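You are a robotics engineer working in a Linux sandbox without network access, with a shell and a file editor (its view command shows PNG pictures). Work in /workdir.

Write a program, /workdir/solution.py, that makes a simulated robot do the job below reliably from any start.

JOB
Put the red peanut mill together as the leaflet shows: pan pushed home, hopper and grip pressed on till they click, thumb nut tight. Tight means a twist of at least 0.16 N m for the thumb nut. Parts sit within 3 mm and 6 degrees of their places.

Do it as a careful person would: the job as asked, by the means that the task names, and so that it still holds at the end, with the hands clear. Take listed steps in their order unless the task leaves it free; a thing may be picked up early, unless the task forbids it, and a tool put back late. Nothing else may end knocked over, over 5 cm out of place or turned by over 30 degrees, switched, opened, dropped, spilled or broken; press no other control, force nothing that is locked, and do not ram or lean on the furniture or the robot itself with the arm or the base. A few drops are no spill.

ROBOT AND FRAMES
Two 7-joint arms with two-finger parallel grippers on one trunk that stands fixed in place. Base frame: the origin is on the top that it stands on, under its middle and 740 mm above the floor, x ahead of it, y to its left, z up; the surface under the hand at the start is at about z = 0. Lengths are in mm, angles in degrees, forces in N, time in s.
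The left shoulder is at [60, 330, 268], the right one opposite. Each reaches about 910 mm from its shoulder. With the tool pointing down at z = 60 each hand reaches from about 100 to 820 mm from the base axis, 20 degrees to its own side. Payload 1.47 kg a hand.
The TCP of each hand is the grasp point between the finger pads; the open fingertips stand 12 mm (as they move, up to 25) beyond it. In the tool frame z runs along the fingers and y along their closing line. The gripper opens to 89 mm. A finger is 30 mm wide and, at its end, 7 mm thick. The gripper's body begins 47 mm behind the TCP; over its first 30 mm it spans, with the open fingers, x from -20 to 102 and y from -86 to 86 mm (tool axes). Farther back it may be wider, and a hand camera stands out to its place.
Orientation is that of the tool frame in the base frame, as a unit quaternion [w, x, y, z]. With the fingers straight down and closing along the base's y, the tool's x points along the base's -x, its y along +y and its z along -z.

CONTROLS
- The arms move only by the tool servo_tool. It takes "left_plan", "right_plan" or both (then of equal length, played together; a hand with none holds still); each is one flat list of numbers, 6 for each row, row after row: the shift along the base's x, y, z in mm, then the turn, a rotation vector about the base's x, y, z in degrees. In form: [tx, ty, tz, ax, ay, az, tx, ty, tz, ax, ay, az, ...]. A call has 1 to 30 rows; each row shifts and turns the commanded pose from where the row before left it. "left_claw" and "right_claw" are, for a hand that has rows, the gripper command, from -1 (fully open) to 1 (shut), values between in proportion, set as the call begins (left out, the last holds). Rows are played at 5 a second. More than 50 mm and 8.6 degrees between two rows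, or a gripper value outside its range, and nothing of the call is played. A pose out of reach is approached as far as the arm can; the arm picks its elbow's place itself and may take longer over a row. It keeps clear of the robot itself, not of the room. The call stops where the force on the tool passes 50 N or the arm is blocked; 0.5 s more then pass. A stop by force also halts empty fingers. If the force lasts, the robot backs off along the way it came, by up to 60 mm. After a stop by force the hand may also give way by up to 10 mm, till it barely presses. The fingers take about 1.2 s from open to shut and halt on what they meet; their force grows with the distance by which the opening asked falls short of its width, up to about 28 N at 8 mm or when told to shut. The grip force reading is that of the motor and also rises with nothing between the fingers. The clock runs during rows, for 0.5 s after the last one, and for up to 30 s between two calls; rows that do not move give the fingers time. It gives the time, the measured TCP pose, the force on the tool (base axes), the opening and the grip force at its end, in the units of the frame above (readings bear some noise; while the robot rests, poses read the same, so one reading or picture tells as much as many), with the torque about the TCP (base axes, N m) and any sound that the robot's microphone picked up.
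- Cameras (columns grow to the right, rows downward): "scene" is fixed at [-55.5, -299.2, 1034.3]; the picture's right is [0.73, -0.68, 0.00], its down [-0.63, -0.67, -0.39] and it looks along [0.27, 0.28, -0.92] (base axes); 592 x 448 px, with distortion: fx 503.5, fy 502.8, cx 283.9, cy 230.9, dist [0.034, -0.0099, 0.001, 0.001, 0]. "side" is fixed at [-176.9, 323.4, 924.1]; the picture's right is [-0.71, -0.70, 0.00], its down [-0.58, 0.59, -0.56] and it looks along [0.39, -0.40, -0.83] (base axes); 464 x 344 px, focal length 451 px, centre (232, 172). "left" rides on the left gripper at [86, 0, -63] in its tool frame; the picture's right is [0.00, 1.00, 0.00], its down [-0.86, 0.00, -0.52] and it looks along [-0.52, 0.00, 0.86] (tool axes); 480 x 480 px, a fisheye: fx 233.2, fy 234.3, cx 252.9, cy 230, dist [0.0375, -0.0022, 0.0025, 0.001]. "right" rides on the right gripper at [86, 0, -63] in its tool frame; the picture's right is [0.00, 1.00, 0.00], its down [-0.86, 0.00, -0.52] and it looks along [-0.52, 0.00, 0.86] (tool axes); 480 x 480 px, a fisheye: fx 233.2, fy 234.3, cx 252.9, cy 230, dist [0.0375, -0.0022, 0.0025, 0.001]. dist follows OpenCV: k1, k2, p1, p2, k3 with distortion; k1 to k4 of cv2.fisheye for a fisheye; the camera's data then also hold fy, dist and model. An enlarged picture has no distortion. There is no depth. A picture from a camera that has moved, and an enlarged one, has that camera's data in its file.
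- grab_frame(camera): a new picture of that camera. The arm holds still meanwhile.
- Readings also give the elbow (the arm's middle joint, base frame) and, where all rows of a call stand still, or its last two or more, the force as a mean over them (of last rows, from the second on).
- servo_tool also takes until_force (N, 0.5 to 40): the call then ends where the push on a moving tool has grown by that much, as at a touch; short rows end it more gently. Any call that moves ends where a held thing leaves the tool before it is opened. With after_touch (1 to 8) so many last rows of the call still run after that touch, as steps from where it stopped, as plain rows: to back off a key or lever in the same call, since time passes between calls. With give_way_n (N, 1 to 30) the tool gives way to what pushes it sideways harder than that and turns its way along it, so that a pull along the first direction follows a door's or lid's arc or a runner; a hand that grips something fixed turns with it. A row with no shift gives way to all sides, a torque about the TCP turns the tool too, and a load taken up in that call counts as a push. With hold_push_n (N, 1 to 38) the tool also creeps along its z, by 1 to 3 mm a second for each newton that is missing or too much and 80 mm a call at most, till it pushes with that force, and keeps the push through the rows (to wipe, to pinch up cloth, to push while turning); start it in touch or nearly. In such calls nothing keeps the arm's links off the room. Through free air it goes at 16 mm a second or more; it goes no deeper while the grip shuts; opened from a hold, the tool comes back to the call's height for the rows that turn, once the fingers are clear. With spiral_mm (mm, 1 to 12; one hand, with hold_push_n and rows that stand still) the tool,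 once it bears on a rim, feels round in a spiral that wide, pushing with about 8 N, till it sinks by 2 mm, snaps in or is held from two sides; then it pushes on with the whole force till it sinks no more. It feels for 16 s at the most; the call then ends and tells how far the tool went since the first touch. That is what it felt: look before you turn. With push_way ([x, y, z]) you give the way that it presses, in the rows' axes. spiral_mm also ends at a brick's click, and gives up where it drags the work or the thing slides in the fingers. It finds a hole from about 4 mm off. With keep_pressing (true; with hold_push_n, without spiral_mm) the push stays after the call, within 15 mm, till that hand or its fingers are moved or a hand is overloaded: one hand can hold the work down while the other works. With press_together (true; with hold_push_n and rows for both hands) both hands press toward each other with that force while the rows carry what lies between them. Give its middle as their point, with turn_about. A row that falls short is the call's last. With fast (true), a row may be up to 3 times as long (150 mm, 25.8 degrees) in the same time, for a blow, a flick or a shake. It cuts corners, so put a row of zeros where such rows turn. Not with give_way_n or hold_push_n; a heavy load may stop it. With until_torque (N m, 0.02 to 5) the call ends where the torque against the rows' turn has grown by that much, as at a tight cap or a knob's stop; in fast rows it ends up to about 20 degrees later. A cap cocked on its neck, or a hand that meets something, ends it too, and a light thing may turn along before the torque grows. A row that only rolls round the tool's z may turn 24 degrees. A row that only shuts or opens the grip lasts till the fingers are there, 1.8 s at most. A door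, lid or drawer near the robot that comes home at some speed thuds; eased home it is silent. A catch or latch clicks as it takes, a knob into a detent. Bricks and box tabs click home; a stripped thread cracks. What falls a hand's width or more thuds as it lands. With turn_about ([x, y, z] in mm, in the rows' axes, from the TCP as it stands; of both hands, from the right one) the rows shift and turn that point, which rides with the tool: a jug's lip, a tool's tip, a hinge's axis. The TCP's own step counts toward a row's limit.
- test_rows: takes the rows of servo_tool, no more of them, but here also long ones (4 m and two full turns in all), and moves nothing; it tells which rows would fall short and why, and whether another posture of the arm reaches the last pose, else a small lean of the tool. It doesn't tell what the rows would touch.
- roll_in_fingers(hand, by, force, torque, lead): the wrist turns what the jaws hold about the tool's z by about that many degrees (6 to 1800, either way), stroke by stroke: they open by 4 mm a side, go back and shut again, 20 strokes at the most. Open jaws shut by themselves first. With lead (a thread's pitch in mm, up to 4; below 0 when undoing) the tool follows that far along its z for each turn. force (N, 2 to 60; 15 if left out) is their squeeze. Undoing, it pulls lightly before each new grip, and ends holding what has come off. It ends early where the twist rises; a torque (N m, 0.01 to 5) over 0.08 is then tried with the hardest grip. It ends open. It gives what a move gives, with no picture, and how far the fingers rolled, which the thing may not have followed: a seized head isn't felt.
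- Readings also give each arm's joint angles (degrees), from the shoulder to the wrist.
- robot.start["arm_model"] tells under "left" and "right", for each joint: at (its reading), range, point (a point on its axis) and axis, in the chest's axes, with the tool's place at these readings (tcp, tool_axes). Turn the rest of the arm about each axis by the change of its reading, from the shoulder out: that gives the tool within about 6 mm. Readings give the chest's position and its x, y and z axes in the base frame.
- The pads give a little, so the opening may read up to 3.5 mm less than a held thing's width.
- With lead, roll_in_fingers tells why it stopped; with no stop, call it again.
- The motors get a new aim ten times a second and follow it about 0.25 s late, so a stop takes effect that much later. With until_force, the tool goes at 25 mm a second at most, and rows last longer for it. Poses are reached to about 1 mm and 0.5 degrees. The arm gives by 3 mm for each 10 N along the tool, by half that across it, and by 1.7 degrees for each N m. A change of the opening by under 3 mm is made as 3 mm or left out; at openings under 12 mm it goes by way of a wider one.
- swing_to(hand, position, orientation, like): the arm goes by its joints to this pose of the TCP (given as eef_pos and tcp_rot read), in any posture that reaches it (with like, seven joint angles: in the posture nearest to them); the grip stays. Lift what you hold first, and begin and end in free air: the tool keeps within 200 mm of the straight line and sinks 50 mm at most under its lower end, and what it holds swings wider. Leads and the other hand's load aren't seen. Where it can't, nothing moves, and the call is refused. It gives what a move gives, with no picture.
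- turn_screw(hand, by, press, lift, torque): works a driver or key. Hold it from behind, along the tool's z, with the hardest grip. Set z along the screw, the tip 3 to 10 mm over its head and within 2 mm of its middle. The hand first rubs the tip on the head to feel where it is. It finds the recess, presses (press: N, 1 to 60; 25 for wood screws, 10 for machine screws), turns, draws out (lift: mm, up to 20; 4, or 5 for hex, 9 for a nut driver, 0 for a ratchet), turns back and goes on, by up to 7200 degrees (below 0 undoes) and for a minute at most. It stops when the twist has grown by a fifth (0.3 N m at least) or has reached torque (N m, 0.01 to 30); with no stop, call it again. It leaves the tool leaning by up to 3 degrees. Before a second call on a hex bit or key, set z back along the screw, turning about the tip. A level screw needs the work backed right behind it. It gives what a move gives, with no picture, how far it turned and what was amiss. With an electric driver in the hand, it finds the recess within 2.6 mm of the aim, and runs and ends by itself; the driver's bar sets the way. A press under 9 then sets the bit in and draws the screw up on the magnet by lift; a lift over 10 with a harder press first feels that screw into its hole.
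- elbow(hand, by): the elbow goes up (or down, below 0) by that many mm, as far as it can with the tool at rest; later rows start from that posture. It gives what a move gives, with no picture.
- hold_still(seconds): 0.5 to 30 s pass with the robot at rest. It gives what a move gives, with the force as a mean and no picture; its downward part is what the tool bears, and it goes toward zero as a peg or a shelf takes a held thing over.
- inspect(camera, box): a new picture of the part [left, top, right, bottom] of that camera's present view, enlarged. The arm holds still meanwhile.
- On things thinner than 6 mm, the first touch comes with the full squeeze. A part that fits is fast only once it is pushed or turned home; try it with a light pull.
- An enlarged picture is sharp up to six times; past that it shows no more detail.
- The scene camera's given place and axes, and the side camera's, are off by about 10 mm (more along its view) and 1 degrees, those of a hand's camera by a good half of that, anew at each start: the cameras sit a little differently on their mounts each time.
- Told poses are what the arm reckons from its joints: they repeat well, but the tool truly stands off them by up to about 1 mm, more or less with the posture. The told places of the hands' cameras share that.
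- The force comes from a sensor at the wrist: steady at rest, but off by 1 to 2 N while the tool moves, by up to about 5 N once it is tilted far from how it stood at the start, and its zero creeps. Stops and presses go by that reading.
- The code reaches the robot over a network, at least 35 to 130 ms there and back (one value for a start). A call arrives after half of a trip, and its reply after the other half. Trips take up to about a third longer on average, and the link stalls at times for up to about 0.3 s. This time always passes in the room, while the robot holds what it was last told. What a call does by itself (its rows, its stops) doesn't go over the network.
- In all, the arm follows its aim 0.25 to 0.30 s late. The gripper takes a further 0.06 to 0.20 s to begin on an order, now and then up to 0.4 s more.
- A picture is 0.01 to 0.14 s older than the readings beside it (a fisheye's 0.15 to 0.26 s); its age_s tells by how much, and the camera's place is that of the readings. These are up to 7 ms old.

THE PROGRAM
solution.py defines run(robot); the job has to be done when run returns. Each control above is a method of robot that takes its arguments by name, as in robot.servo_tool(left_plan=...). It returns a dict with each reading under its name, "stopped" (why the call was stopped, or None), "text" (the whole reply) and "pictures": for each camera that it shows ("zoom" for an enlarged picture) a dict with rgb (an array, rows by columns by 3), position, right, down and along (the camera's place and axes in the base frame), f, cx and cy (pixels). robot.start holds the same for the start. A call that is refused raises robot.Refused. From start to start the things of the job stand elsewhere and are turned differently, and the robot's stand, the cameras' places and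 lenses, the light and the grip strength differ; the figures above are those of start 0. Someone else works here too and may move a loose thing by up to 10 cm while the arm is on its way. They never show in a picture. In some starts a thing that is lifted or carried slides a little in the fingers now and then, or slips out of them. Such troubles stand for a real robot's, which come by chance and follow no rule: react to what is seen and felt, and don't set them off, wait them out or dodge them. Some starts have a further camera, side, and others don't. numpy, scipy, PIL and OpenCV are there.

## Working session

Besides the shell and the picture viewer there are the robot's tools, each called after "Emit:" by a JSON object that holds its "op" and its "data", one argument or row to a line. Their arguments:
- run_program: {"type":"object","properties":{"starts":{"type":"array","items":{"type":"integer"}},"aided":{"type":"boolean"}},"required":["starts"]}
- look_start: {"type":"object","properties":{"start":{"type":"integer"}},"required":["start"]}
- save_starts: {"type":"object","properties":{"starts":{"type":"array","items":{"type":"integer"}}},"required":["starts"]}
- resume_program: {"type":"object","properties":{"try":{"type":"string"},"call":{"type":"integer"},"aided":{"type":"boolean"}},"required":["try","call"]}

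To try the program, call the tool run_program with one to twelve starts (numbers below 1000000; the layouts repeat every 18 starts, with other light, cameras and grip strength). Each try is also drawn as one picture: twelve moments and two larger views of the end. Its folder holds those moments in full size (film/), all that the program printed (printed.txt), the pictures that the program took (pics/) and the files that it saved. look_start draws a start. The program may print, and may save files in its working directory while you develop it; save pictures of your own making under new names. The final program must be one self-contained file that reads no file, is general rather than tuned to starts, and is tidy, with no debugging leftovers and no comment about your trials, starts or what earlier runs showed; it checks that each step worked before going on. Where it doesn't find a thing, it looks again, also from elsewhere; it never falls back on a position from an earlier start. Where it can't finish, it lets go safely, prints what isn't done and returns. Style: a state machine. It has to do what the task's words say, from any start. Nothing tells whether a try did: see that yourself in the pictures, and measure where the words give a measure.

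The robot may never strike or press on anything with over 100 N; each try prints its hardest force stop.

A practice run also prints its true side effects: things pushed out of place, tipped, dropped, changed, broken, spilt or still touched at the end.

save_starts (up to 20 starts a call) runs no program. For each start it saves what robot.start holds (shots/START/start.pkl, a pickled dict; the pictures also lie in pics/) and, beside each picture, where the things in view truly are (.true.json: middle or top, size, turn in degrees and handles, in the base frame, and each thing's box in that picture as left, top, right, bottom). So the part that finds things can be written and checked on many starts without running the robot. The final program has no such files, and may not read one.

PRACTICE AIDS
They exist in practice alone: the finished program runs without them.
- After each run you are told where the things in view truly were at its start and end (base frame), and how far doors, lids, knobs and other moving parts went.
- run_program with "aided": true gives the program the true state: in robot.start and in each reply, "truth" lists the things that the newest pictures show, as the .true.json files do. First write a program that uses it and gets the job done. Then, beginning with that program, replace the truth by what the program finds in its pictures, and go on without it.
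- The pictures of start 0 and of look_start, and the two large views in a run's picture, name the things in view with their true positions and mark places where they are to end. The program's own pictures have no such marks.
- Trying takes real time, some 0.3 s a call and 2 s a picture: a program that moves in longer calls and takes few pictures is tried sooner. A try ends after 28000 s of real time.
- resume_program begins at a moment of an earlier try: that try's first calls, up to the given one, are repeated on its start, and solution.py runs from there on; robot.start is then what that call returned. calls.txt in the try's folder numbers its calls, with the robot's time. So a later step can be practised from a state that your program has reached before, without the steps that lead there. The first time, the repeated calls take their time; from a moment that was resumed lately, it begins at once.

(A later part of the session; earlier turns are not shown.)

```bash
cd /workdir; cat src/i_plan.py
```

```text
# ---------------------------------------------------------------- choosing grasps and ways

ALL_ROUND = tuple(range(0, 360, 15))
GAPE = 14.0
LIFT = 128.0
SHOVE = 35.0
ENTRY_HEIGHT = 184.0
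CLEAR_HEIGHT = 260.0

# Where the pads may bear on a part: the contact's middle, its half height, the part's width there,
# the headings that the tool may take, and what it costs to hold the part there.
Hold = namedtuple("Hold", "middle span width headings cost")
HOLDS = {"pan": [Hold((0, -17, 22), 12, 14, (90, 270), 0), Hold((0, 14, 20), 15, 52, (90, 270), 0.3),
                 Hold((0, 38, 20), 15, 52, (90, 270), 0.6),
                 Hold((-16, 37.5, 18), 15, 75, (0, 180), 1), Hold((16, 37.5, 18), 15, 75, (0, 180), 1)],
         "burr": [Hold((0, 0, 18), 5, 51, ALL_ROUND, 0)],
         "auger": [Hold((0, 0, 69), 12, 18.8, ALL_ROUND, 0), Hold((0, 0, 41), 13, 30.6, ALL_ROUND, 2)],
         "hopper": [Hold((0, 0, 42), 14, 59, ALL_ROUND, 0)],
         "cover": [Hold((0, 0, 12), 4.5, 59, ALL_ROUND, 0)],
         "crank": [Hold((0, 0, 5), 5, 29, ALL_ROUND, 0), Hold((35, 0, 5), 5, 14, (0, 180), 0.8)],
         "nut": [Hold((0, 0, 9.5), 5.5, 26.8, ALL_ROUND, 0)],
         "grip": [Hold((0, 0, 27), 3.5, 29, ALL_ROUND, 0)]}

# The turn about its axis after which a part fits again, and how far from its seat it is lined up.
PERIODS = {"pan": 360, "burr": 180, "auger": 15, "hopper": 15, "cover": 15, "crank": 360, "nut": 15, "grip": 15}
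GATES = {"pan": (0, -82, 1.5), "burr": (0, 0, 18), "auger": (0, 0, 108), "hopper": (0, 0, 18), "cover": (0, 0, 34),
         "crank": (0, 0, 25), "nut": (0, 0, 16), "grip": (0, 0, 22)}

# Where the hand may leave a part, from its seat, and what that costs.
STOPS = {"pan": [((0, -short, 1.5), short / 60) for short in (0, 20, 40, 60)], "nut": [((0, 0, 9), 0)]}

# Where fingertips push a part home: the point, the direction, their opening, the tool's headings and its tilts.
Push = namedtuple("Push", "point way opening headings tilts")
PUSHES = {"pan": [Push((0, -30, 17), EY, 0, (0, 90, 180, 270), (-30, -15, 0, 15, 30, 45)),
                  Push((0, -10, 17), EY, 22, (90, 270), (-30, -15, 0, 15, 30))],
          "hopper": [Push((0, 0, 56), -EZ, 46, ALL_ROUND, (0,))], "grip": [Push((0, 0, 38), -EZ, 0, ALL_ROUND, (0,))]}

# The greatest tilt at which a part that is let go on the board still rights itself, and how far it may fall there.
RIGHTING = {"pan": 60, "burr": 60, "auger": 15, "hopper": 30, "cover": 60, "crank": 75, "nut": 60, "grip": 15}
TILTS = (0, 180, *range(15, 106, 15), *range(-15, -106, -15))
MOST_FALL = 9.0

Grasp = namedtuple("Grasp", "name pose width")
Option = namedtuple("Option", "cost hand posture way detail")


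@functools.cache
def grasp_table(name, hold):
    """Tool poses in the part's frame, with their costs, leans, headings and numbers for their kinds."""
    line = np.linspace(-hold.span, hold.span, 21)
    table = []
    for kind, (lean, aside, depth) in enumerate(itertools.product(
            range(-165, 181, 15), (0, -7, 7, -12, 12), (1.5, 3, 4.5, 7, 11, 16))):
        tool = tool_down((0, 0, 0), 0, lean) @ shift(aside, 0, depth)
        x, _, z = apply(inv(tool), np.outer(line, EZ)).T
        borne = np.mean(np.clip(np.min([15 - np.abs(x), -z, 38 + z], 0) / 3, 0, 1)) * 2 * hold.span
        if borne > min(5.5, 0.9 * hold.span):
            cost = hold.cost + 8 / borne + abs(aside) / 60 + depth / 100 + (lean > 0) * 0.2
            table += [(pose(hold.middle) @ turn(EZ, yaw) @ tool @ shift(z=-fingertip(hold.width)), cost, lean, yaw, kind)
                      for yaw in hold.headings]
    return [np.array(column) for column in zip(*table)]


def raised(poses, offsets):
    poses = np.array(poses, float)
    poses[..., :3, 3] += offsets
    return poses


def approach(tools):
    """The ways down to some tool poses, the last stretch in the plane of the pads."""
    closing = tools[..., :3, 1]
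    near = raised(tools, 50 * unit(EZ - closing[..., 2:] * closing))
    top = np.minimum(tools[..., 2, 3:] + LIFT, np.maximum(tools[..., 2, 3:] + 60, CLEAR_HEIGHT))
    return np.stack([raised(near, EZ * (top - near[..., 2, 3:])), near, tools], -3)


def stations(ways, spacing=30.0):
    """Poses all along the ways, from their ends back."""
    yield ways[:, -1]
    for leg in reversed(range(ways.shape[1] - 1)):
        a, b = ways[:, leg + 1], ways[:, leg]
        count = int(np.ceil(np.linalg.norm((a - b)[:, :3, 3], axis=1).max(initial=0) / spacing))
        yield from (a + (b - a) * (i + 1) / count for i in range(count))


def tightness(costs, things, poses, balls, least, enough):
    """The costs, raised where the spheres come near the things at any of the poses."""
    extra = np.where(np.isfinite(costs), 0, np.inf)
    for at in poses:
        alive = np.flatnonzero(np.isfinite(extra))
        if len(alive):
            room = room_among(things, carried(at[alive], balls), enough)
            near = (np.maximum(0, enough - room) / (enough - least)) ** 2
            extra[alive] = np.maximum(extra[alive], np.where(room < least, np.inf, near))
    return costs + extra


def gripper_tightness(costs, things, ways, opening):
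    costs = tightness(costs, things, stations(ways), pad_balls(opening), 1.0, 3.5)
    return tightness(costs, things, stations(ways), shell_balls(opening), 2, 12)


def grasp_tightness(costs, things, ways, width):
    costs = tightness(costs, things, [ways[:, -1]], pad_balls(width), 0.8, 2.5)
    return gripper_tightness(costs, things, ways, width + GAPE)


def slant_cost(tools):
    """Fingers that point down are best; they never point upward."""
    down = -tools[:, 2, 2]
    return np.where(down > -0.2, 1.5 * (1 - down), np.inf)


def landings(name, grasps, width):
    """For each of the tilts about the closing line and each grasp: the part's attitude, how high above the
    board it has to be let go for the gripper to stay clear, and what it costs to leave it so."""
    balls, points = np.vstack([gripper_balls(width + GAPE), pad_balls(width)]), BODIES[name].creases[::3, :3]
    attitudes, falls, costs = np.tile(UPRIGHT, (len(TILTS), len(grasps), 1, 1)), [], []
    for tilt, attitude in zip(TILTS, attitudes):
        attitude[:, :3, :3] = Rotation.from_rotvec(tilt * unit(grasps[:, :3, 1] * (1, 1, 0)), degrees=True).as_matrix()
        tools = attitude @ grasps
        gripper = tools[:, 2, 3] + (tools[:, 2, :3] @ balls[:, :3].T - balls[:, 3]).min(1)
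        falls.append(np.maximum(0, (attitude[:, 2, :3] @ points.T).min(1) - gripper + 2.5))
        rest = abs(tilt) / 6 if abs(tilt) <= RIGHTING[name] else 16 + abs(abs(tilt) - 90) / 5
        costs.append(np.where(falls[-1] > MOST_FALL, np.inf, rest + falls[-1] / 2 + slant_cost(tools)))
    return attitudes, np.array(falls), np.array(costs)


def backed_off(tools, ways, thing, opening):
    """The tool poses, moved against their ways till the pads just touch the thing."""
    for _ in range(20):
        overlap = -room_among([thing], carried(tools, pad_balls(opening)))
        tools = raised(tools, -np.maximum(0, overlap)[:, None] * ways)
    return tools


def least_of(labels, costs):
    """For each entry, the least cost among those with its label."""
    least = np.full(labels.max() + 1, np.inf)
    np.minimum.at(least, labels, costs)
    return least[labels]


def leading(labels, costs, count):
    """Whether each entry is among the cheapest few of those with its label."""
    order = np.lexsort((costs, labels))
    rank = np.empty(len(order), int)
    rank[order] = np.arange(len(order)) - np.searchsorted(labels[order], labels[order])
    return (rank < count) & np.isfinite(costs)


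def cheapest(options):
    return sorted(options, key=lambda option: option.cost)


class Planner:
    def __init__(self, arms, world):
        self.arms, self.world = arms, world

    def shared_reach(self, hand, ways, costs, attitudes, things):
        """The costs with the arm's strain, worked out once for each attitude of the tool."""
        alive = np.flatnonzero(np.isfinite(costs))
        _, first, back = np.unique(attitudes[alive], return_index=True, return_inverse=True)
        costs = costs.copy()
        costs[alive] += reach(self.arms[hand], ways[alive[first]], things)[0][back]
        return costs

    def options(self, hands, ways, costs, things, details, most=48):
        """The cheapest of some ways that an arm can follow."""
        best = np.argsort(costs)[:min(most, np.isfinite(costs).sum())]
        return cheapest(Option(costs[i] + strain, hand, posture, ways[i], details[i]) for hand in hands
                        for i, strain, posture in zip(best, *reach(self.arms[hand], ways[best], things))
                        if strain < np.inf)

    def seating(self, name):
        """The part's paths into the mill with their costs; the crank is turned to its heading once it is on."""
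        seat = self.world.seat(name)
        gate = seat @ pose(GATES[name])
        entry = raised(gate, EZ * (ENTRY_HEIGHT - gate[2, 3]))
        return [(self.world.mill @ np.array([entry, gate, seat @ pose(stop)] + [SEATS[name]] * (name == "crank")), cost)
                for stop, cost in STOPS.get(name, [((0, 0, 0), 0)])]

    def lifting_costs(self, name, place, ways, width, costs):
        """What it costs to come down on a part and to lift it."""
        own = [(BODIES[name], place)]
        costs = tightness(costs + slant_cost(ways[:, -1]), own, [ways[:, -1]], pad_balls(width), -1.3, -1)
        costs = grasp_tightness(costs, self.world.things(name), ways, width)
        return tightness(costs, own, stations(ways), gripper_balls(width + GAPE), 2, 4)

    def fitting_costs(self, name, path, grasps, width, costs):
        """What it costs to bring a part along a path into the mill and to draw the hand away."""
        ways, things = path @ grasps[:, None], self.world.things(name)
        costs = costs + slant_cost(ways[:, -1])
        if name == "nut":
            costs[(grasps[:, 2, 2] > -0.998) | (np.hypot(*grasps[:, :2, 3].T) > 2.5)] = np.inf
        if name == "pan" and len(path) > 1:
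            rest = [(body, at) for body, at in things if body is not BODIES["mill"]]
            costs += tightness(np.zeros(1), rest, stations(path[None]), body_balls(BODIES[name]), 2, 6)
            costs = gripper_tightness(costs, things, approach(ways[:, -1]), width + GAPE)
        return ways, grasp_tightness(costs, things, ways, width)

    def picks(self, name, place, paths):
        """Ways to pick a part up with a grasp in which it can be brought along one of the paths."""
        return cheapest(option for hold in HOLDS[name] for option in self.picks_at(name, place, paths, hold))

    def picks_at(self, name, place, paths, hold):
        things = self.world.things(name)
        grasps, priors, leans, yaws, kinds = grasp_table(name, hold)
        attitudes, twins = leans * 360 + yaws, kinds * 360 + yaws % PERIODS[name]
        ways, kept = approach(place @ grasps), True

        def wanted(costs):
            return np.where(np.isfinite(least_of(twins, costs)), 0, np.inf)

        # The first round weighs only the ways' ends, and keeps the best few grasps of each attitude.
        for start in (2, 0):
            costs = self.lifting_costs(name, place, ways[:, start:], hold.width, np.where(kept, priors, np.inf))
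            fittings = [self.fitting_costs(name, path[start:], grasps, hold.width, wanted(costs) + cost)
                        for path, cost in paths]
            kept = leading(attitudes, costs + least_of(twins, np.min([each for _, each in fittings], 0)), 2)
        for hand in HANDS:
            total = self.shared_reach(hand, ways, np.where(kept, costs, np.inf), attitudes, things)
            total += least_of(twins, np.min([self.shared_reach(hand, inward, each + wanted(total), attitudes, things)
                                             for inward, each in fittings], 0))
            total[~leading(attitudes, total, 1)] = np.inf
            picking = reach(self.arms[hand], ways[best := np.argsort(total)[:16]], things)
            yield from (Option(total[i], hand, posture, ways[i], Grasp(name, grasps[i], hold.width))
                        for i, strain, posture in zip(best, *picking) if total[i] + strain < np.inf)

    def detours(self, name, place, surcharge):
        """Ways to pick a part up just to set it down better."""
        found = []
        for hold in HOLDS[name]:
            grasps, priors, leans, yaws, _ = grasp_table(name, hold)
            ways = approach(place @ grasps)
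            costs = self.lifting_costs(name, place, ways[:, 2:], hold.width, priors + surcharge)
            alive = np.isfinite(costs)
            if alive.any():
                costs[alive] += landings(name, grasps[alive], hold.width)[2].min(0)
            costs[~leading(leans * 360 + yaws, costs, 2)] = np.inf
            costs = self.lifting_costs(name, place, ways, hold.width, costs)
            costs[~leading(leans * 360 + yaws, costs, 1)] = np.inf
            found += self.options(HANDS, ways, costs, self.world.things(name),
                                  [Grasp(name, grasp, hold.width) for grasp in grasps], 250)
        return cheapest(found)

    def fittings(self, hand, grasp):
        """Ways to bring the held part into the mill."""
        name, found = grasp.name, []
        turns = np.array([turn(EZ, spin) for spin in range(0, 360, PERIODS[name])])
        for path, cost in self.seating(name):
            ways, costs = self.fitting_costs(name, path, turns @ grasp.pose, grasp.width, cost)
            found += self.options([hand], ways, costs, self.world.things(name), path @ turns[:, None])
        return cheapest(found)

    def awkwardness(self, name, spots, middle):
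        """How crowded some spots are for a part, and how far they are from where the hands work best."""
        things = [thing for thing in self.world.things(name) if thing[0] not in FLOOR[:2]]
        room = room_among(things, np.c_[spots, np.full(len(spots), BODIES[name].radius)][:, None], 60)
        return (60 - room) / 25 + np.linalg.norm(spots[:, :2] - middle, axis=1) / 150

    def free_spots(self, hand, name):
        """Two good places on the board to set a part down, with their costs."""
        grid = itertools.product(range(-260, 261, 20), range(-100, 101, 20), [BOARD_TOP])
        spots = apply(self.world.board, list(grid))
        costs = self.awkwardness(name, spots, (350, 150 * side(hand)))
        for _ in range(2):
            yield spots[best := costs.argmin()], costs[best]
            costs[np.linalg.norm(spots - spots[best], axis=1) < 100] = np.inf

    def set_downs(self, hand, grasp):
        """Ways to set the held part down on the board, as nearly upright as the grasp allows."""
        body, things, paths, costs = BODIES[grasp.name], self.world.things(grasp.name), [], []
        attitudes, falls, rests = (each[:, 0] for each in landings(grasp.name, grasp.pose[None], grasp.width))
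        for (spot, crowding), i in itertools.product(self.free_spots(hand, grasp.name), np.argsort(rests)[:6]):
            lean = attitudes[i] @ pose(-body.centre)
            lean = shift(z=falls[i] - body.lowest(lean)) @ lean
            paths += [[pose(spot + z * EZ) @ turn(EZ, yaw) @ lean for z in (LIFT, 20, 0)] for yaw in ALL_ROUND]
            costs += [crowding + rests[i]] * len(ALL_ROUND)
        paths, solids = np.array(paths), [thing for thing in things if thing[0] not in FLOOR[:2]]
        ways = paths @ grasp.pose
        costs = tightness(np.array(costs), solids, [paths[:, -1]], body_balls(body), 3, 15)
        return self.options([hand], ways, grasp_tightness(costs, things, ways, grasp.width), things, paths, 150)

    def nudges(self, name):
        """Ways to shove a part toward free room with the shut fingers; one that stands on its edge topples."""
        place, things = self.world.loose[name], self.world.things(name)
        part, points = (BODIES[name], place), apply(place, BODIES[name].creases[::3, :3])
        middle, styles = points.mean(0), list(itertools.product(ALL_ROUND, (90, 270), (-30, 0, 30)))
        shoves = np.array([turn(EZ, yaw)[:3, 0] for yaw, _, _ in styles])
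        tools = np.array([tool_down(middle, yaw + roll) @ turn(EX, tilt) for yaw, roll, tilt in styles])
        tools = backed_off(tools @ shift(z=-fingertip(0)), shoves, part, 0)
        ready, end = (raised(tools, length * shoves) for length in (-6, SHOVE))
        ways = np.concatenate([approach(ready)[:, ::2], end[:, None]], 1)
        costs = slant_cost(ready) + self.awkwardness(name, middle + SHOVE * shoves, (350, 0))
        costs += np.linalg.norm(tools[:, :2, 3] - middle[:2], axis=1) / 20
        course = stations(raised(np.tile(UPRIGHT, (len(ways), 2, 1, 1)), shoves[:, None] * [[4], [SHOVE]]), 8)
        costs = tightness(costs, things, course, np.c_[points + 3 * EZ, np.zeros(len(points))], -0.5, 1)
        costs = tightness(costs, [part], stations(ways[:, :2]), gripper_balls(0), 2, 4)
        return self.options(HANDS, ways, gripper_tightness(costs, things, ways, 0), things, ways)

    def pushes(self, name, short):
        """Ways to push a part home, or nearer to it, that stands short of its seat."""
        seat, things, found = self.world.mill @ self.world.seat(name), self.world.things(name), []
        for push, left in itertools.product(PUSHES[name], (0, 15, 35)[:1 + (short > 25) + (short > 45)]):
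            tools = np.array([pose(push.point) @ turn(EX, tilt) @ tool_down((0, 0, 0), yaw) @
                              shift(z=-fingertip(push.opening)) for tilt in push.tilts for yaw in push.headings])
            tools = backed_off(tools, push.way, (BODIES[name], UPRIGHT), push.opening)
            ready, end = (seat @ raised(tools, -push.way * back) for back in (short + 7, left))
            ways = np.concatenate([approach(ready)[:, ::2], end[:, None]], 1)
            costs = gripper_tightness(slant_cost(ready) / 3 + left / 15, things, ways, push.opening)
            costs = tightness(costs, [(BODIES[name], UPRIGHT)], [tools], shell_balls(push.opening), 2, 6)
            found += self.options(HANDS, ways, costs, things, [(push.opening, left)] * len(ways))
        return cheapest(found)
```

```bash
cd /workdir; cat src/c_arm.py src/d_rig.py src/e_space.py
```

```text
# ---------------------------------------------------------------- arm kinematics

class Arm:
    """Forward and inverse kinematics of one arm, for many postures at once."""

    WRIST = 200.0
    EASY = np.array([45.0, -15.0, -10.0, 120.0, 0.0, 80.0, 0.0])
    STIFFNESS = np.array([0.15, 0.6, 1.0, 0.3, 0.7, 0.3, 0.05])
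    LIMITS = np.array([(-120, 170), (-55, 105), (-170, 170), (20, 174), (-175, 175), (-70, 140), (-175, 175)]).T
    SEEDS = np.array([[0, -20, 0, 125, 0, 80, 0], [50, -50, -60, 125, -40, 80, 0], [-50, -50, 60, 125, 40, 80, 0],
                      [0, -10, 0, 150, 100, 60, 0], [0, -10, 0, 150, -100, 60, 0],
                      [0, -10, 0, 155, 150, -30, 0], [0, -10, 0, 155, -150, -30, 0]], float)

    def __init__(self, model, chest):
        self.at = np.array(model["at"])
        self.low, self.high = np.clip(np.array(model["range"]).T, *self.LIMITS)
        self.points = apply(chest, model["point"])
        self.axes = unit(model["axis"]) @ chest[:3, :3].T
        u, _, v = np.linalg.svd(np.array(model["tool_axes"]).T)
        self.tool = chest @ pose(model["tcp"], u @ v)
        self.cross = np.array([np.cross(a, np.eye(3)).T for a in self.axes])

    def chain(self, q):
        """The tool's poses, and the points and axes of the joints."""
        q = np.radians(np.atleast_2d(q) - self.at)
        R, t = np.tile(np.eye(3), (len(q), 1, 1)), np.zeros((len(q), 3))
        points, axes = [], []
        for i, K in enumerate(self.cross):
            points.append(R @ self.points[i] + t)
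            axes.append(R @ self.axes[i])
            s, c = np.sin(q[:, i])[:, None, None], np.cos(q[:, i])[:, None, None]
            R = R @ (np.eye(3) + s * K + (1 - c) * (K @ K))
            t = points[-1] - R @ self.points[i]
        T = np.tile(np.eye(4), (len(q), 1, 1))
        T[:, :3, :3], T[:, :3, 3] = R, t
        return T @ self.tool, np.stack(points, 1), np.stack(axes, 1)

    def margin(self, q):
        return np.minimum(q - self.low, self.high - q).min(-1)

    def solve(self, goals, q, steps=25, relax=0.0):
        """Postures for the goals, starting from q; relax draws them toward an easy one."""
        q = np.array(np.broadcast_to(q, (max(len(goals), len(np.atleast_2d(q))), 7)), float)
        for step in range(steps + 1):
            T, points, axes = self.chain(q)
            swing = rotvec(goals[:, :3, :3] @ T[:, :3, :3].transpose(0, 2, 1))
            error = np.c_[(goals[:, :3, 3] - T[:, :3, 3]) / 4, swing]
            size = np.linalg.norm(error, axis=1)
            if step == steps or (not relax and size.max() < 0.05):
                return q, size < 0.3
            arms = np.cross(axes, T[:, None, :3, 3] - points) * np.radians(1) / 4
            J = np.concatenate([arms, axes], 2).transpose(0, 2, 1)
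            pull = np.zeros_like(q)
            if relax and step < steps - 4:
                pull = self.STIFFNESS * (self.EASY - q) * 0.25
                pull += np.maximum(0, self.low + 22 - q) - np.maximum(0, q - self.high + 22)
                pull = np.clip(pull * relax, -12, 12)
            error = error * np.minimum(1, 35 / (size + 1e-9))[:, None] - np.einsum("nij,nj->ni", J, pull)
            x = np.linalg.solve(J @ J.transpose(0, 2, 1) + 0.003 * np.eye(6), error[..., None])[..., 0]
            q = np.clip(q + pull + np.einsum("nij,ni->nj", J, x), self.low + 1, self.high - 1)

    def postures(self, goals):
        """Several postures for each goal: the goals' indices and the joint angles."""
        index = np.repeat(np.arange(len(goals)), len(self.SEEDS))
        q = np.tile(self.SEEDS, (len(goals), 1))
        wrist = goals[index, :3, 3] - self.WRIST * goals[index, :3, 2] - self.points[0]
        q[:, 0] += np.degrees(np.arctan2(wrist[:, 1], wrist[:, 0])) * self.axes[0, 2]
        T, _, axes = self.chain(q)
        across, wanted = T[:, :3, 0], goals[index, :3, 0]
        roll = np.arctan2(np.sum(np.cross(across, wanted) * axes[:, 6], 1), np.sum(across * wanted, 1))
        q[:, 6] = np.clip(np.degrees(roll), -150, 150)
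        q, reached = self.solve(goals[index], q, 28, 1.0)
        return index[reached], q[reached]

    def balls(self, q):
        """The tool's poses, and spheres round the links from the shoulder to the flange."""
        T, p, axes = self.chain(q)
        forearm, last = unit(axes[:, 4] * np.sum(axes[:, 4] * (p[:, 4] - p[:, 3]), 1)[:, None]), T[:, :3, 2]
        centres = ([p[:, 1] + t * (p[:, 2] - p[:, 1]) for t in (0, 0.35, 0.7)] + [p[:, 3]] +
                   [p[:, 4] - s * forearm for s in (290, 210, 135, 65, 0)] + [p[:, 6] - s * last for s in (95, 35)])
        radii = np.broadcast_to(np.array([80, 72, 68, 85, 62, 54, 52, 52, 58, 48, 46])[:, None], (len(T), 11, 1))
        return T, np.concatenate([np.stack(centres, 1), radii], 2)

    def freedom(self, q):
        """How readily the tool moves in its worst direction: zero in a singular posture."""
        T, points, axes = self.chain(q)
        arms = np.cross(axes, (T[:, :3, 3] - self.WRIST * T[:, :3, 2])[:, None] - points) / 300
        return np.linalg.svd(np.concatenate([arms, axes], 2), compute_uv=False)[:, -1]

    def strain(self, q):
        """How far a posture is from an easy one and how near to the joints' ends."""
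        near = np.maximum(0, 25 - np.minimum(q - self.low, self.high - q))
        return (self.STIFFNESS * (q - self.EASY) ** 2).sum(-1) / 4000 + (near ** 2).sum(-1) / 150



# ---------------------------------------------------------------- the robot

class Trouble(Exception):
    """A step didn't go as planned."""


class Refusal(Trouble):
    """The robot wouldn't carry out a call."""


class Blocked(Trouble):
    """No arm has a way to where it is needed."""


class Moved(Trouble):
    """The mill isn't where it was last seen."""


def told_camera(picture):
    u, _, v = np.linalg.svd(np.c_[picture["right"], picture["down"], picture["along"]])
    return pose(picture["position"], u @ v)


class Rig:
    """The robot's controls and latest readings, in terms of poses."""

    def __init__(self, robot):
        self.robot, self.now, self.snaps = robot, robot.start, 0
        chest = pose(self.now["chest position"], np.array(self.now["chest axes"]).T)
        self.arms = {hand: Arm(self.now["arm_model"][hand], chest) for hand in HANDS}
        self.lenses = {hand: self.now["pictures"][hand] for hand in HANDS}
        self.mounts = {hand: inv(self.tool(hand)) @ told_camera(self.lenses[hand]) for hand in HANDS}
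        self.aims = {hand: self.tool(hand) for hand in HANDS}
        self.settled = False

    def call(self, name, **arguments):
        try:
            reply = getattr(self.robot, name)(**arguments)
        except self.robot.Refused as refusal:
            raise Refusal(f"{name} was refused: {refusal}") from None
        if "left_eef_pos" in reply:
            self.now = reply
        self.snaps += "snap" in reply["text"]
        return reply

    def tool(self, hand):
        w, x, y, z = self.now[hand + "_tcp_rot"]
        return pose(self.now[hand + "_eef_pos"], Rotation.from_quat((x, y, z, w)).as_matrix())

    def joints(self, hand):
        return np.array(self.now[hand + "_joint angles"], float)

    def opening(self, hand):
        return float(np.clip(self.now[hand + "_width"], 0, FULL_OPENING))

    def force(self, hand):
        return np.array(self.now[hand + "_force"], float)

    def rows(self, hand, rows, **options):
        """Plays the rows; tells whether they were stopped."""
        self.settled = False
        return bool(self.call("servo_tool", **{hand + "_plan": np.ravel(rows).tolist()}, **options)["stopped"])

    def step(self, hand, offset, swing=(0, 0, 0), speed=100.0, **options):
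        """Shifts and turns the commanded pose; tells whether that was stopped."""
        count = max(1, int(np.ceil(max(np.linalg.norm(offset) * 5 / speed, np.linalg.norm(swing) / 6))))
        row = np.r_[offset, swing] / count
        stopped = any(self.rows(hand, [row] * min(30, count - done), **options) for done in range(0, count, 30))
        aim = self.aims[hand]
        aim = pose(aim[:3, 3] + offset, turn(swing, np.linalg.norm(swing))[:3, :3] @ aim[:3, :3])
        self.aims[hand] = self.tool(hand) if stopped else aim
        return stopped

    def move(self, hand, goal, speed=100.0, **options):
        """Goes straight to a pose, making up for some of the last miss; tells whether it was stopped."""
        here = self.aims[hand] = blend(self.aims[hand], self.tool(hand), 0.3)
        return self.step(hand, goal[:3, 3] - here[:3, 3], rotvec(goal @ inv(here)), speed, **options)

    def swing(self, hand, posture):
        """Swings to a posture; tells whether the arm took about that one."""
        goal = self.arms[hand].chain(posture)[0][0]
        x, y, z, w = Rotation.from_matrix(goal[:3, :3]).as_quat().tolist()
        self.settled = False
        reply = self.call("swing_to", hand=hand, position=goal[:3, 3].tolist(), orientation=[w, x, y, z],
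                          like=posture.tolist())
        self.aims[hand] = goal
        if gap(self.tool(hand), goal)[0] > 5:
            self.aims[hand] = self.tool(hand)
            raise Trouble(f"the {hand} arm's swing was cut short: {reply['stopped']}")
        return np.abs(self.joints(hand) - posture).max() < 45

    def jaws(self, hand, opening):
        self.rows(hand, np.zeros(6), **{hand + "_claw": float(np.clip(1 - 2 * opening / FULL_OPENING, -1, 1))})

    def rest(self):
        if not self.settled:
            self.call("hold_still", seconds=0.5)
        self.settled = True

    def look(self, hand, point, radius):
        """An enlarged picture of the surroundings of a point."""
        self.rest()
        tool = self.tool(hand)
        lens = View(self.lenses[hand], tool @ self.mounts[hand])
        size = np.array(lens.rgb.shape[1::-1])
        half = np.clip(radius * lens.scale(point), size.min() / 12, size.min() / 3.6)
        middle = np.clip(lens.project(point)[0], half, size - half)
        box = np.rint(np.r_[middle - half, middle + half]).astype(int).tolist()
        picture = self.call("inspect", camera=hand, box=box)["pictures"]["zoom"]
        screens = [screen for each in HANDS for screen in gripper_screens(self.tool(each), self.opening(each))]
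        return View(picture, lens.camera, screens)


# ---------------------------------------------------------------- keeping clear

def fill(x0, x1, y0, y1, z0, z1, radius, margin):
    """Rows of a centre and a radius: spheres that fill a box, and a margin round it."""
    rows = [np.linspace(a + 0.8 * radius, b - 0.8 * radius, 1 + int(np.ceil((b - a - 1.6 * radius) / 1.4 / radius)))
            if b - a > 2 * radius else [(a + b) / 2] for a, b in ((x0, x1), (y0, y1), (z0, z1))]
    return np.array([(*centre, radius + margin) for centre in itertools.product(*rows)])


PAD_BALLS = np.vstack([fill(-15, 15, 0, 7, -9, 0, 3.5, 0.3), fill(-15, 15, 0, 12.5, -38, -7, 6.25, 0.5)])
SHELL_BALLS = np.vstack([fill(-24, 28, -52, 52, -72, -47, 9, 2), fill(-32, 34, -54, 54, -160, -68, 22, 3),
                         fill(73, 110, -13, 13, -102, -63, 10, 4), fill(35, 75, -12, 12, -130, -95, 14, 3),
                         fill(-57, -30, -25, 25, -125, -80, 13.5, 3), fill(-38, 38, -52, 52, -185, -145, 25, 3)])
HULL_BALLS = np.array([(0, 25, -5, 38), (0, -25, -5, 38), (0, 50, -60, 42), (0, -50, -60, 42), (0, 0, -115, 66),
                       (88, 0, -84, 34), (-42, 0, -102, 36), (0, 0, -165, 54)], float)


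def pad_balls(opening):
    pad = PAD_BALLS + (0, opening / 2, fingertip(opening), 0)
    return np.vstack([pad, pad * (1, -1, 1, 1)])


def shell_balls(opening):
    """The gripper behind its pads."""
    knuckle = [np.interp(opening, (0, 44, 89), values) for values in ((0, 0, 0), (39, 58, 74), (-42, -52, -68))]
    links = np.c_[np.linspace((0, opening / 2 + 15, fingertip(opening) - 40), knuckle, 4), np.full(4, 15.0)]
    return np.vstack([links, links * (1, -1, 1, 1), SHELL_BALLS])


def gripper_balls(opening):
    return np.vstack([pad_balls(opening), shell_balls(opening)])


@functools.cache
def body_balls(body):
    balls = fill(*np.ravel([body.low, body.high], "F"), 5.5, 1)
    return balls[body.distance(balls[:, :3]) < 2]


def carried(poses, balls):
    """The spheres at each of the poses."""
    poses = np.reshape(poses, (-1, 4, 4))
    centres = balls[:, :3] @ poses[:, :3, :3].transpose(0, 2, 1) + poses[:, None, :3, 3]
    return np.concatenate([centres, np.broadcast_to(balls[:, 3:], (len(poses), len(balls), 1))], 2)


def room_among(things, balls, most=25.0):
    """For each set of spheres, how far it is from the things (body, pose), up to a limit."""
    centres, radii = balls[..., :3].reshape(-1, 3), balls[..., 3].ravel()
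    room = np.full(len(radii), float(most))
    for group in (np.flatnonzero(radii <= 18), np.flatnonzero(radii > 18)):
        if len(group):
            points, size = centres[group], radii[group]
            limit = size.max() + most
            low, high = points.min(0) - limit, points.max(0) + limit
            for body, at in things:
                middle, half = apply(at, body.centre), np.abs(at[:3, :3]) @ (body.high - body.centre)
                if np.all((middle + half > low) & (middle - half < high)):
                    room[group] = np.minimum(room[group], body.distance(apply(inv(at), points), limit) - size)
    return room.reshape(balls.shape[:2]).min(1)


def room_between(balls, others):
    """For each set of spheres, how far it is from the other spheres."""
    others = others if others.ndim == 3 else others[None]
    apart = np.linalg.norm(balls[:, :, None, :3] - others[:, None, :, :3], axis=3)
    return (apart - balls[:, :, None, 3] - others[:, None, :, 3]).min((1, 2))


def whole_arm(arm, q):
    tools, links = arm.balls(q)
    return np.concatenate([links, carried(tools, HULL_BALLS)], 1)


def arm_room(arm, q, things):
    """How far the links are from the things, and the wrist and hand from the upper arm and the other shoulder."""
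    balls = whole_arm(arm, q)
    return np.min([room_among(things, balls[:, 3:11]), room_between(balls[:, 8:], balls[:, :3]) + 10,
                   room_between(balls[:, 8:], balls[:, :1] * (1, -1, 1, 1))], 0)


def reach(arm, ways, things):
    """For each way (poses that the tool goes through) the least strain, and the posture to begin it in."""
    costs, firsts = np.full(len(ways), np.inf), np.zeros((len(ways), 7))
    wrists = ways[:, :, :3, 3] - arm.WRIST * ways[:, :, :3, 2]
    near = np.flatnonzero(np.linalg.norm(wrists - arm.points[0], axis=2).max(1) < 720)
    if not len(near):
        return costs, firsts
    index, first = arm.postures(ways[near, 0])
    index, q, cost = near[index], first, np.zeros(len(first))
    for station in range(ways.shape[1]):
        if not len(q):
            return costs, firsts
        q, reached = arm.solve(ways[index, station], q, 8)
        room, freedom = arm_room(arm, q, things), arm.freedom(q) if ways.shape[1] > 1 else 1
        cost = np.maximum(cost, arm.strain(q) + np.maximum(0, 20 - room) / 15 + np.maximum(0, 0.3 - freedom) * 20)
        good = reached & (arm.margin(q) > 4) & (room > 3) & (freedom > 0.14)
        index, first, q, cost = index[good], first[good], q[good], cost[good]
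    order = np.argsort(-cost)
    costs[index[order]], firsts[index[order]] = cost[order], first[order]
    return costs, firsts


class Router:
    """Finds swings that take an arm from one posture to another, clear of the things and the other arm."""

    def __init__(self, arm, things, balls, other):
        self.arm, self.things, self.balls, self.other = arm, things, balls, other

    def room(self, q):
        hand = room_among(self.things, carried(self.arm.chain(q)[0], self.balls))
        apart = room_between(whole_arm(self.arm, q), self.other)
        return np.min([hand, arm_room(self.arm, q, self.things) + 8, apart], 0)

    def clear(self, a, b):
        """Whether the swing keeps its distance; near its ends it needs no more than they have."""
        for spacing in (12.0, 1.5):
            q = np.linspace(a, b, 3 + int(np.abs(b - a).max() / spacing))
            room, tcp = self.room(q), self.arm.chain(q)[0][:, :3, 3]
            needed = [room[end] - 2 + 0.12 * np.linalg.norm(tcp - tcp[end], axis=1) for end in (0, -1)]
            if np.any(room < np.minimum(np.minimum(*needed), 16)):
                return False
        return True

    def raised(self, q, heights):
        tool = self.arm.chain(q)[0][0]
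        higher, reached = self.arm.solve(np.array([shift(z=h) @ tool for h in heights]), q, 16, 0.3)
        return [each for each in higher[reached & (self.room(higher) > 12)] if self.clear(q, each)]

    def pieces(self, a, b):
        """The swing cut into pieces that neither sag nor stray far from a straight line."""
        tcp = self.arm.chain(np.linspace(a, b, 13))[0][:, :3, 3]
        stray = np.linalg.norm(np.cross(tcp - tcp[0], unit(tcp[-1] - tcp[0])), axis=1).max()
        if stray < 120 and tcp[:, 2].min() > min(tcp[0, 2], tcp[-1, 2]) - 25 and np.abs(b - a).max() < 170:
            return [b]
        return self.pieces(a, (a + b) / 2) + self.pieces((a + b) / 2, b)

    def stops(self, start, goal):
        """Lists of postures to go by, the plainest first."""
        yield []
        ups, downs = (self.raised(q, (50, 110, 190, 280)) for q in (start, goal))
        pairs = itertools.product([[]] + [[q] for q in ups], [[]] + [[q] for q in downs])
        lifts = sorted((a + b for a, b in pairs), key=lambda way: sum(self.arm.chain(q)[0][0, 2, 3] for q in way))
        yield from lifts[1:]
        a, b = (ups or [start])[-1], (downs or [goal])[-1]
        middles = (a + b) / 2 + np.random.default_rng(0).normal(size=(300, 7)) * (35, 25, 25, 25, 35, 30, 40)
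        low = self.arm.chain(middles)[0][:, 2, 3] < 600
        middles = middles[low & (self.arm.margin(middles) > 3) & (self.room(middles) > 20)]
        for middle in sorted(middles, key=lambda q: np.linalg.norm(q - (a + b) / 2))[:60]:
            yield ups[-1:] + [middle] + downs[-1:]

    def route(self, start, goal):
        for stops in self.stops(start, goal):
            legs = list(itertools.pairwise([start, *stops, goal]))
            if all(self.clear(*leg) for leg in legs):
                return [q for leg in legs for q in self.pieces(*leg)]
        return None
```

```bash
cd /workdir; cat tools/mk.sh; cat tools/harness.py 2>/dev/null || ls tools
```

```text
#!/bin/bash
# usage: mk.sh [try call] ; STOP=part
cd /workdir; cat src/*.py tools/harness.py > solution.py
[ -n "$1" ] && sed -i "s/^RESUME=None.*/RESUME=('$1',$2)/" solution.py
[ -n "$STOP" ] && sed -i "s/^STOP_AFTER=None/STOP_AFTER='$STOP'/" solution.py
[ -n "$DROPS" ] && sed -i "s/^DROPS={}/DROPS=$DROPS/" solution.py
[ -n "$FAULTS" ] && sed -i "s/^FAULTS=set()/FAULTS=$FAULTS/" solution.py
python3 -c "import ast;ast.parse(open('solution.py').read())" && echo built

# ======== dev harness ========
import pickle,time,sys,os,glob
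RESUME=None   # (try, call)
STOP_AFTER=None
np.set_printoptions(precision=1,suppress=True,linewidth=200)
_T0=time.time(); LOG=[]
def log(*a): LOG.append(' '.join(map(str,a))); open('log.txt','a').write(LOG[-1]+'\n')
_TRUTH={}; _TN={'peanut mill':'mill','catch pan':'pan','ring burr':'burr','auger':'auger','hopper cover':'cover','crank':'crank','hopper':'hopper','thumb nut':'nut','crank grip':'grip'}
class Dev:
    def __init__(s,robot): s.r=robot; s.Refused=robot.Refused; s.start=robot.start; s.n=0; s.t=0
    def __getattr__(s,name):
        def f(**k):
            try: r=getattr(s.r,name)(**k)
            except s.Refused as e: log('   REFUSED',name,e,np.round(k.get('like',0))); raise
            s.n+=1; s.t=r.get('time',s.t)
            tr=r.get('truth')
            for t in (tr.get('things',[]) if isinstance(tr,dict) else tr or []):
                if t['name'] in _TN: _TRUTH[_TN[t['name']]]=(t['centre'],'tilt',t['tilt'],'yaw',t['yaw'],'at',s.n)
            extra=[l for l in r['text'].split('\n') if not l.startswith(('left','right','chest','time','truth','head pan','stops so far'))]
            h=k.get('hand') or ('left' if 'left_plan' in k else 'right')
            if name=='servo_tool' and (extra or k.get(h+'_claw')==1):
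                log('   >',s.n,h[0],[e.replace('the force on the tool changed by as much as was asked','touch').split(';')[0][:110] for e in extra] or '','p',r[h+'_eef_pos'],'F',r[h+'_force'],'w',r[h+'_width'])
            elif extra and name not in('grab_frame','inspect'): log('   >',s.n,name,[e[:110] for e in extra])
            if name=='swing_to':
                d=np.abs(np.array(r[k['hand']+'_joint angles'])-k['like']).max()
                if d>12: log('   POSTURE OFF',s.n,np.round(k['like']),r[k['hand']+'_joint angles'])
            return r
        return f
_NAMES={id(b):n for n,b in BODIES.items()}; _NAMES[id(SQUARE)]='square'
_DEV=[None]; _CNT=Counter()
def overlay(tag,fit):
    pieces,views,others,guess=fit.args; ims=[]
    for v in views:
        s=420/v.rgb.shape[1]; im=cv2.resize((255*(v.rgb[:,:,::-1]/255.)**0.8).astype(np.uint8),None,fx=s,fy=s,interpolation=cv2.INTER_AREA)
        sets=[(pieces,fit.pose,others,(0,255,0))]
        if _DEV[0].world.mill is not None and tag not in('examine','confirm'): sets.append((_DEV[0].world.assembly(_DEV[0].part),_DEV[0].world.mill,[(pieces[0][0],fit.pose)],(255,255,0)))
        for p,T,o,col in sets:
            rows=visible_edges(p,T,v,o,350)
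            if len(rows):
                for a,b in (v.project(rows[:,:3])+.5)*s-.5: cv2.circle(im,(int(a*16),int(b*16)),10,col,-1,cv2.LINE_AA,4)
        ims.append(cv2.resize(im,(420,420)))
    n=f"{_DEV[0].rig.robot.n:04d}_{_NAMES[id(pieces[0][0])]}_{tag}"
    if ims: cv2.imwrite(n+'.jpg',np.hstack(ims))
    pickle.dump(dict(views=[(cv2.imencode('.png',v.rgb)[1],v.camera,v.focal,v.middle,[a for b,a in v.screens]) for v in views],pose=fit.pose,guess=guess,others=[(_NAMES[id(b)],a) for b,a in others if id(b) in _NAMES]),open(n+'.pkl','wb'))
_FITS=[]
_init=Fit.__init__
def _fit(self,pieces,guess,views,spread,others=(),*a,**k):
    _init(self,pieces,guess,views,spread,others,*a,**k); self.args=(pieces,views,list(others),guess); _FITS.append(self); del _FITS[:-40]
Fit.__init__=_fit
def _d(a,b,frame=None):
    R=np.eye(3) if frame is None else frame[:3,:3].T
    return f"{R@(a[:3,3]-b[:3,3])} {R@rotvec(a@inv(b))}"
def wrapm(cls,name,after):
    f=getattr(cls,name)
    def g(self,*a,**k):
        _FITS.clear(); r=None
        try: r=f(self,*a,**k); return r
        finally: after(self,r,*a,**k)
    g.__name__=name; setattr(cls,name,g)
def _best(body):
    fs=[f for f in _FITS if f.args[0][0][0] is body and f.args[1]]
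    return max([f for f in fs if f.args[1][0] is fs[-1].args[1][0]],key=lambda f:f.evidence) if fs else None
def _anchors(): return ' '.join(f"[{f.score:.2f}/{f.points} {(apply(f.pose@inv(f.args[3]),f.pivot)-f.pivot)}]" for f in _FITS if f.args[0][0][0] is BODIES['mill'])
def _report(tag,body,self):
    f=_best(body)
    if f: log(f"   {tag} {self.rig.robot.n} {_NAMES[id(body)]} {np.round(f.scores,2).tolist()} n{f.points}",_d(f.pose,f.args[3],self.world.mill) if tag!='examine' else f"{apply(f.pose,body.centre)} tilt {angle(f.pose[:3,2],EZ):.0f} yaw {heading(f.pose[:3,0]):.0f}",_anchors()); overlay(tag,f)
wrapm(Scout,'examine',lambda s,r,n,*g:(_report('examine',BODIES[n],s),_TRUTH and log('      ->',r,'truth',_TRUTH.get(n))))
wrapm(Worker,'confirm',lambda s,r,h,n,p:_report('confirm',BODIES[n],s))
wrapm(Worker,'measure',lambda s,r,*a:_report('measure',BODIES[s.part],s))
wrapm(Job,'fit_in_mill',lambda s,r,*a:_report('verify',BODIES[s.part],s))
wrapm(Job,'gauge',lambda s,r:(_report('gauge',SQUARE,s),log('   square',round(s.world.square,1))))
def _begun(s,o,*a,**k):
    if o:
        d=o.detail
        if isinstance(d,Grasp):
            G=d.pose; z=G[:3,2]; yaw=heading(np.cross(G[:3,1],EZ)); d=f"w{d.width:.0f} yaw {yaw:.0f} lean {np.degrees(np.arctan2(z@turn(EZ,yaw)[:3,0],-z[2])):.0f} at {G[:3,3]}"
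        elif isinstance(d,np.ndarray): d=f"to {(inv(s.world.mill)@d[2])[:3,3]} tilt {angle(d[2][:3,2],EZ):.0f}"
        log(f"   begin {o.hand} cost {o.cost:.1f} {d} q {o.posture.round().astype(int).tolist()}")
wrapm(Worker,'begin',_begun)
_ease=Worker.ease
def _e(self,hand,goals,way,limit):
    start=goals[-1] if limit<3.5 or limit==8 else goals[min(1,len(goals)-1)]
    rig=self.rig; mv=rig.move; rec=[]; f0=rig.force(hand); R=self.world.mill[:3,:3].T
    def move(*a,**k):
        r=mv(*a,**k); d=rig.tool(hand)[:3,3]-start[:3,3]; F=rig.force(hand)-f0
        rec.append(f"{d@way:.1f}:{np.linalg.norm(np.cross(d,way)):.1f}"+(f"/F{-F@way:.0f},{np.linalg.norm(np.cross(F,way)):.0f}" if np.linalg.norm(F)>1.5 else '')); return r
    rig.move=move
    try: return _ease(self,hand,goals,way,limit)
    finally: del rig.move; log('   ease',rig.robot.n,' '.join(rec))
Worker.ease=_e
_sm=solve_mount
def solve_mount(s,*a):
    r=_sm(s,*a); log('   mount',len(s),[round(f.score,2) for _,f in s],'miss',round(r[2],2)); return r
def _anch(s,r,views,point,name,place):
    fs=[f for f in _FITS if f.args[0][0][0] is BODIES['crank']]
    if fs and name!='crank': f=fs[-1]; log(f"   crank {np.round(f.scores,2).tolist()} n{f.points}",_d(f.pose,s.world.mill@SEATS['crank'],s.world.mill))
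_an=Worker.anchor
def _a2(s,*a):
    try: return _an(s,*a)
    finally: _anch(s,None,*a)
Worker.anchor=_a2
wrapm(Job,'follow_mill',lambda s,r:log('   mill',s.world.mill[:3,3],round(heading(s.world.mill[:3,0]),1),[round(f.score,2) for f in _FITS[-3:]]))
DROPS={}
def _slip(job,phase):
    q=DROPS.get(job.part); hand=job.hand
    if not q or not job.load[hand] or q[0]!=phase and not(q[0] in('tumble','throw') and phase=='lift'): return False
    kind=q.pop(0); rig=job.rig; rng=np.random.default_rng(rig.robot.n)
    if kind=='tumble':
        T=rig.tool(hand); a=max((-1,1),key=lambda s:-(T@turn(EY,50*s))[2,2]+rng.normal()*.3)*rng.uniform(30,65)
        rig.move(hand,T@turn(EY,a))
    if kind=='throw':
        T=rig.tool(hand); rig.move(hand,shift(z=rng.uniform(50,90))@T); d=unit((job.world.mill[:3,3]-T[:3,3])*(1,1,0))
        rig.step(hand,d*60,speed=150,**{hand+'_claw':1-2*min(88,job.load[hand].width+10)/FULL_OPENING})
    log('  ## DROP',kind,job.part,apply(job.held(hand),BODIES[job.part].centre),'tilt',round(angle(job.held(hand)[:3,2],EZ)))
    rig.jaws(hand,job.load[hand].width+10); rig.call('hold_still',seconds=1); rig.jaws(hand,0); return True
def _wrapdrop():
    pick,swing,measure,line_up=Job.pick,Rig.swing,Worker.measure,Job.line_up
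    def p(self):
        r=pick(self)
        if _slip(self,'lift'): self.check_hold(self.hand)
        return r
    def sw(self,hand,q):
        r=swing(self,hand,q); job=_DEV[0]
        if job.load[hand] and _slip(job,'swing'): raise Trouble('dropped')
        return r
    def m(self,*a):
        if a[-1]: _slip(self,'entry')
        return measure(self,*a)
    def l(self,*a):
        _slip(self,'gate'); return line_up(self,*a)
    p.__name__='pick'; Job.pick,Rig.swing,Job.measure,Job.line_up=p,sw,m,l
_wrapdrop()
def _over(n): return (DROPS.get(n) or [0])[0]=='over'
_land=landings
def landings(name,grasps,width):
    global MOST_FALL
    if not _over(name): return _land(name,grasps,width)
    MOST_FALL=60; a,f,c=_land(name,turned_over(name)@grasps,width); MOST_FALL=9
    return a@turned_over(name),f,c-f/2.2
_picks,_fittings,_again=Planner.picks,Planner.fittings,Job.find_again
Planner.picks=lambda s,n,*a:[] if _over(n) else _picks(s,n,*a)
Planner.fittings=lambda s,h,g:[] if _over(g.name) else _fittings(s,h,g)
def _ag(s,place):
    if _over(s.part): DROPS[s.part].pop(0); log('  ## OVER',s.part); s.repeats[s.part,'set_down']-=1
    return _again(s,place)
Job.find_again=_ag
FAULTS=set()
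def _fault(k):
    if k in FAULTS: FAULTS.discard(k); log('  ## FAULT',k); return True
def _wrapfault():
    pick,carry,bring,gauge,done,swivel,screw,insert=Job.pick,Job.carry,Job.bring,Job.gauge,Job.done,Job.swivel,Job.screw_down,Job.insert
    ready=set()
    def p(s):
        if (DROPS.get(s.part) or [0])[0]=='nudge': DROPS[s.part].pop(0); return s.nudge
        return pick(s)
    def c(s):
        if _fault('mill_'+s.part): s.world.mill=s.world.mill@shift(25,-20)@turn(EZ,10)
        if 'practice' in FAULTS and not _over(s.part):
            o=s.planner.fittings(s.hand,s.load[s.hand])
            if o and o[0].cost<=6+3*s.repeats[s.part,'set_down']:
                log('  ## READY',s.part); s.repeats.clear(); s.setbacks.clear()
                if not DROPS.get(s.part): ready.add(s.part)
                return s.set_down
        return carry(s)
    def g(s): return (s.carry if any(s.load.values()) else s.pick) if 'practice' in FAULTS else gauge(s)
    def d(s,n): return (n in ready or n not in DROPS) if 'practice' in FAULTS else done(s,n)
    def sw(s,hand):
        swivel(s,hand)
        if _fault('crank'):
            T=s.rig.tool(hand); s.ease(hand,[turn(EZ,a,s.world.mill[:3,3])@T for a in(4,8,12,16)],-EZ,8); s.exits[hand]=[shift(z=55)@s.rig.tool(hand)]
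    def sc(s,hand):
        if not _fault('nut'): return screw(s,hand)
        s.rig.call('roll_in_fingers',hand=hand,by=500,lead=1.0,torque=0.25,force=20); s.rig.aims[hand]=s.rig.tool(hand); s.exits[hand]=[shift(z=55)@s.rig.tool(hand)]; return False
    def ins(s):
        if _fault('quit_'+s.part): return s.give_up
        return insert(s)
    review=Job.review
    def rv(s): return None if 'practice' in FAULTS else review(s)
    for n,f in dict(pick=p,carry=c,gauge=g,done=d,swivel=sw,screw_down=sc,insert=ins,review=rv).items(): f.__name__=n; setattr(Job,n,f)
_wrapfault()
_SKIP=('rig','world','planner')
def run(robot):
    dev=Dev(robot); state=None
    if RESUME:
        c=pickle.load(open(f'/workdir/runs/{RESUME[0]}/ck_{RESUME[1]:04d}.pkl','rb')); dev.start=c['start']; dev.n=RESUME[1]
    first={k:v for k,v in dev.start.items() if k!='pictures'}; first['pictures']={h:dev.start['pictures'][h] for h in HANDS}
    job=_DEV[0]=Job(dev); state=job.survey
    if RESUME:
        job.rig.now=c['now']; job.rig.mounts,job.rig.aims=c['rig']; job.world.__dict__.update(c['world']); job.__dict__.update(c['job']); state=getattr(job,c['state'])
        job.load={h:Grasp(*g) if g else None for h,g in job.load.items()}
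    while state:
        j={k:v for k,v in job.__dict__.items() if k not in _SKIP}; j['load']={h:tuple(g) if g else None for h,g in job.load.items()}
        if not os.path.exists(f'ck_{dev.n:04d}.pkl'): pickle.dump(dict(start=first,now={k:v for k,v in job.rig.now.items() if k!='pictures'},rig=(job.rig.mounts,job.rig.aims),world=job.world.__dict__,job=j,state=state.__name__),open(f'ck_{dev.n:04d}.pkl','wb'))
        if state.__name__!='choose': log(f"{dev.n} {job.part} {state.__name__} (sim {dev.t:.0f}, real {time.time()-_T0:.0f})")
        before=sum(job.setbacks.values()); state=job.advance(state)
        if sum(job.setbacks.values())>before: log('!! TROUBLE')
        if STOP_AFTER and job.done(STOP_AFTER) and state.__name__=='choose': break
    log('truth',_TRUTH); log('end',dev.n,'sim',dev.t,'real',round(time.time()-_T0),dict(job.setbacks),'mill',job.world.mill[:3,3],round(heading(job.world.mill[:3,0]),1))
_print=print
def print(*a): _print(*a); log('  PRINT',*a)
```

```bash
cd /workdir; FAULTS="{'mill_burr','crank','nut','mill_grip'}" tools/mk.sh; grep -n "^FAULTS\|^DROPS" solution.py
```

```text
built
2388:DROPS={}
2432:FAULTS={'mill_burr','crank','nut','mill_grip'}
```

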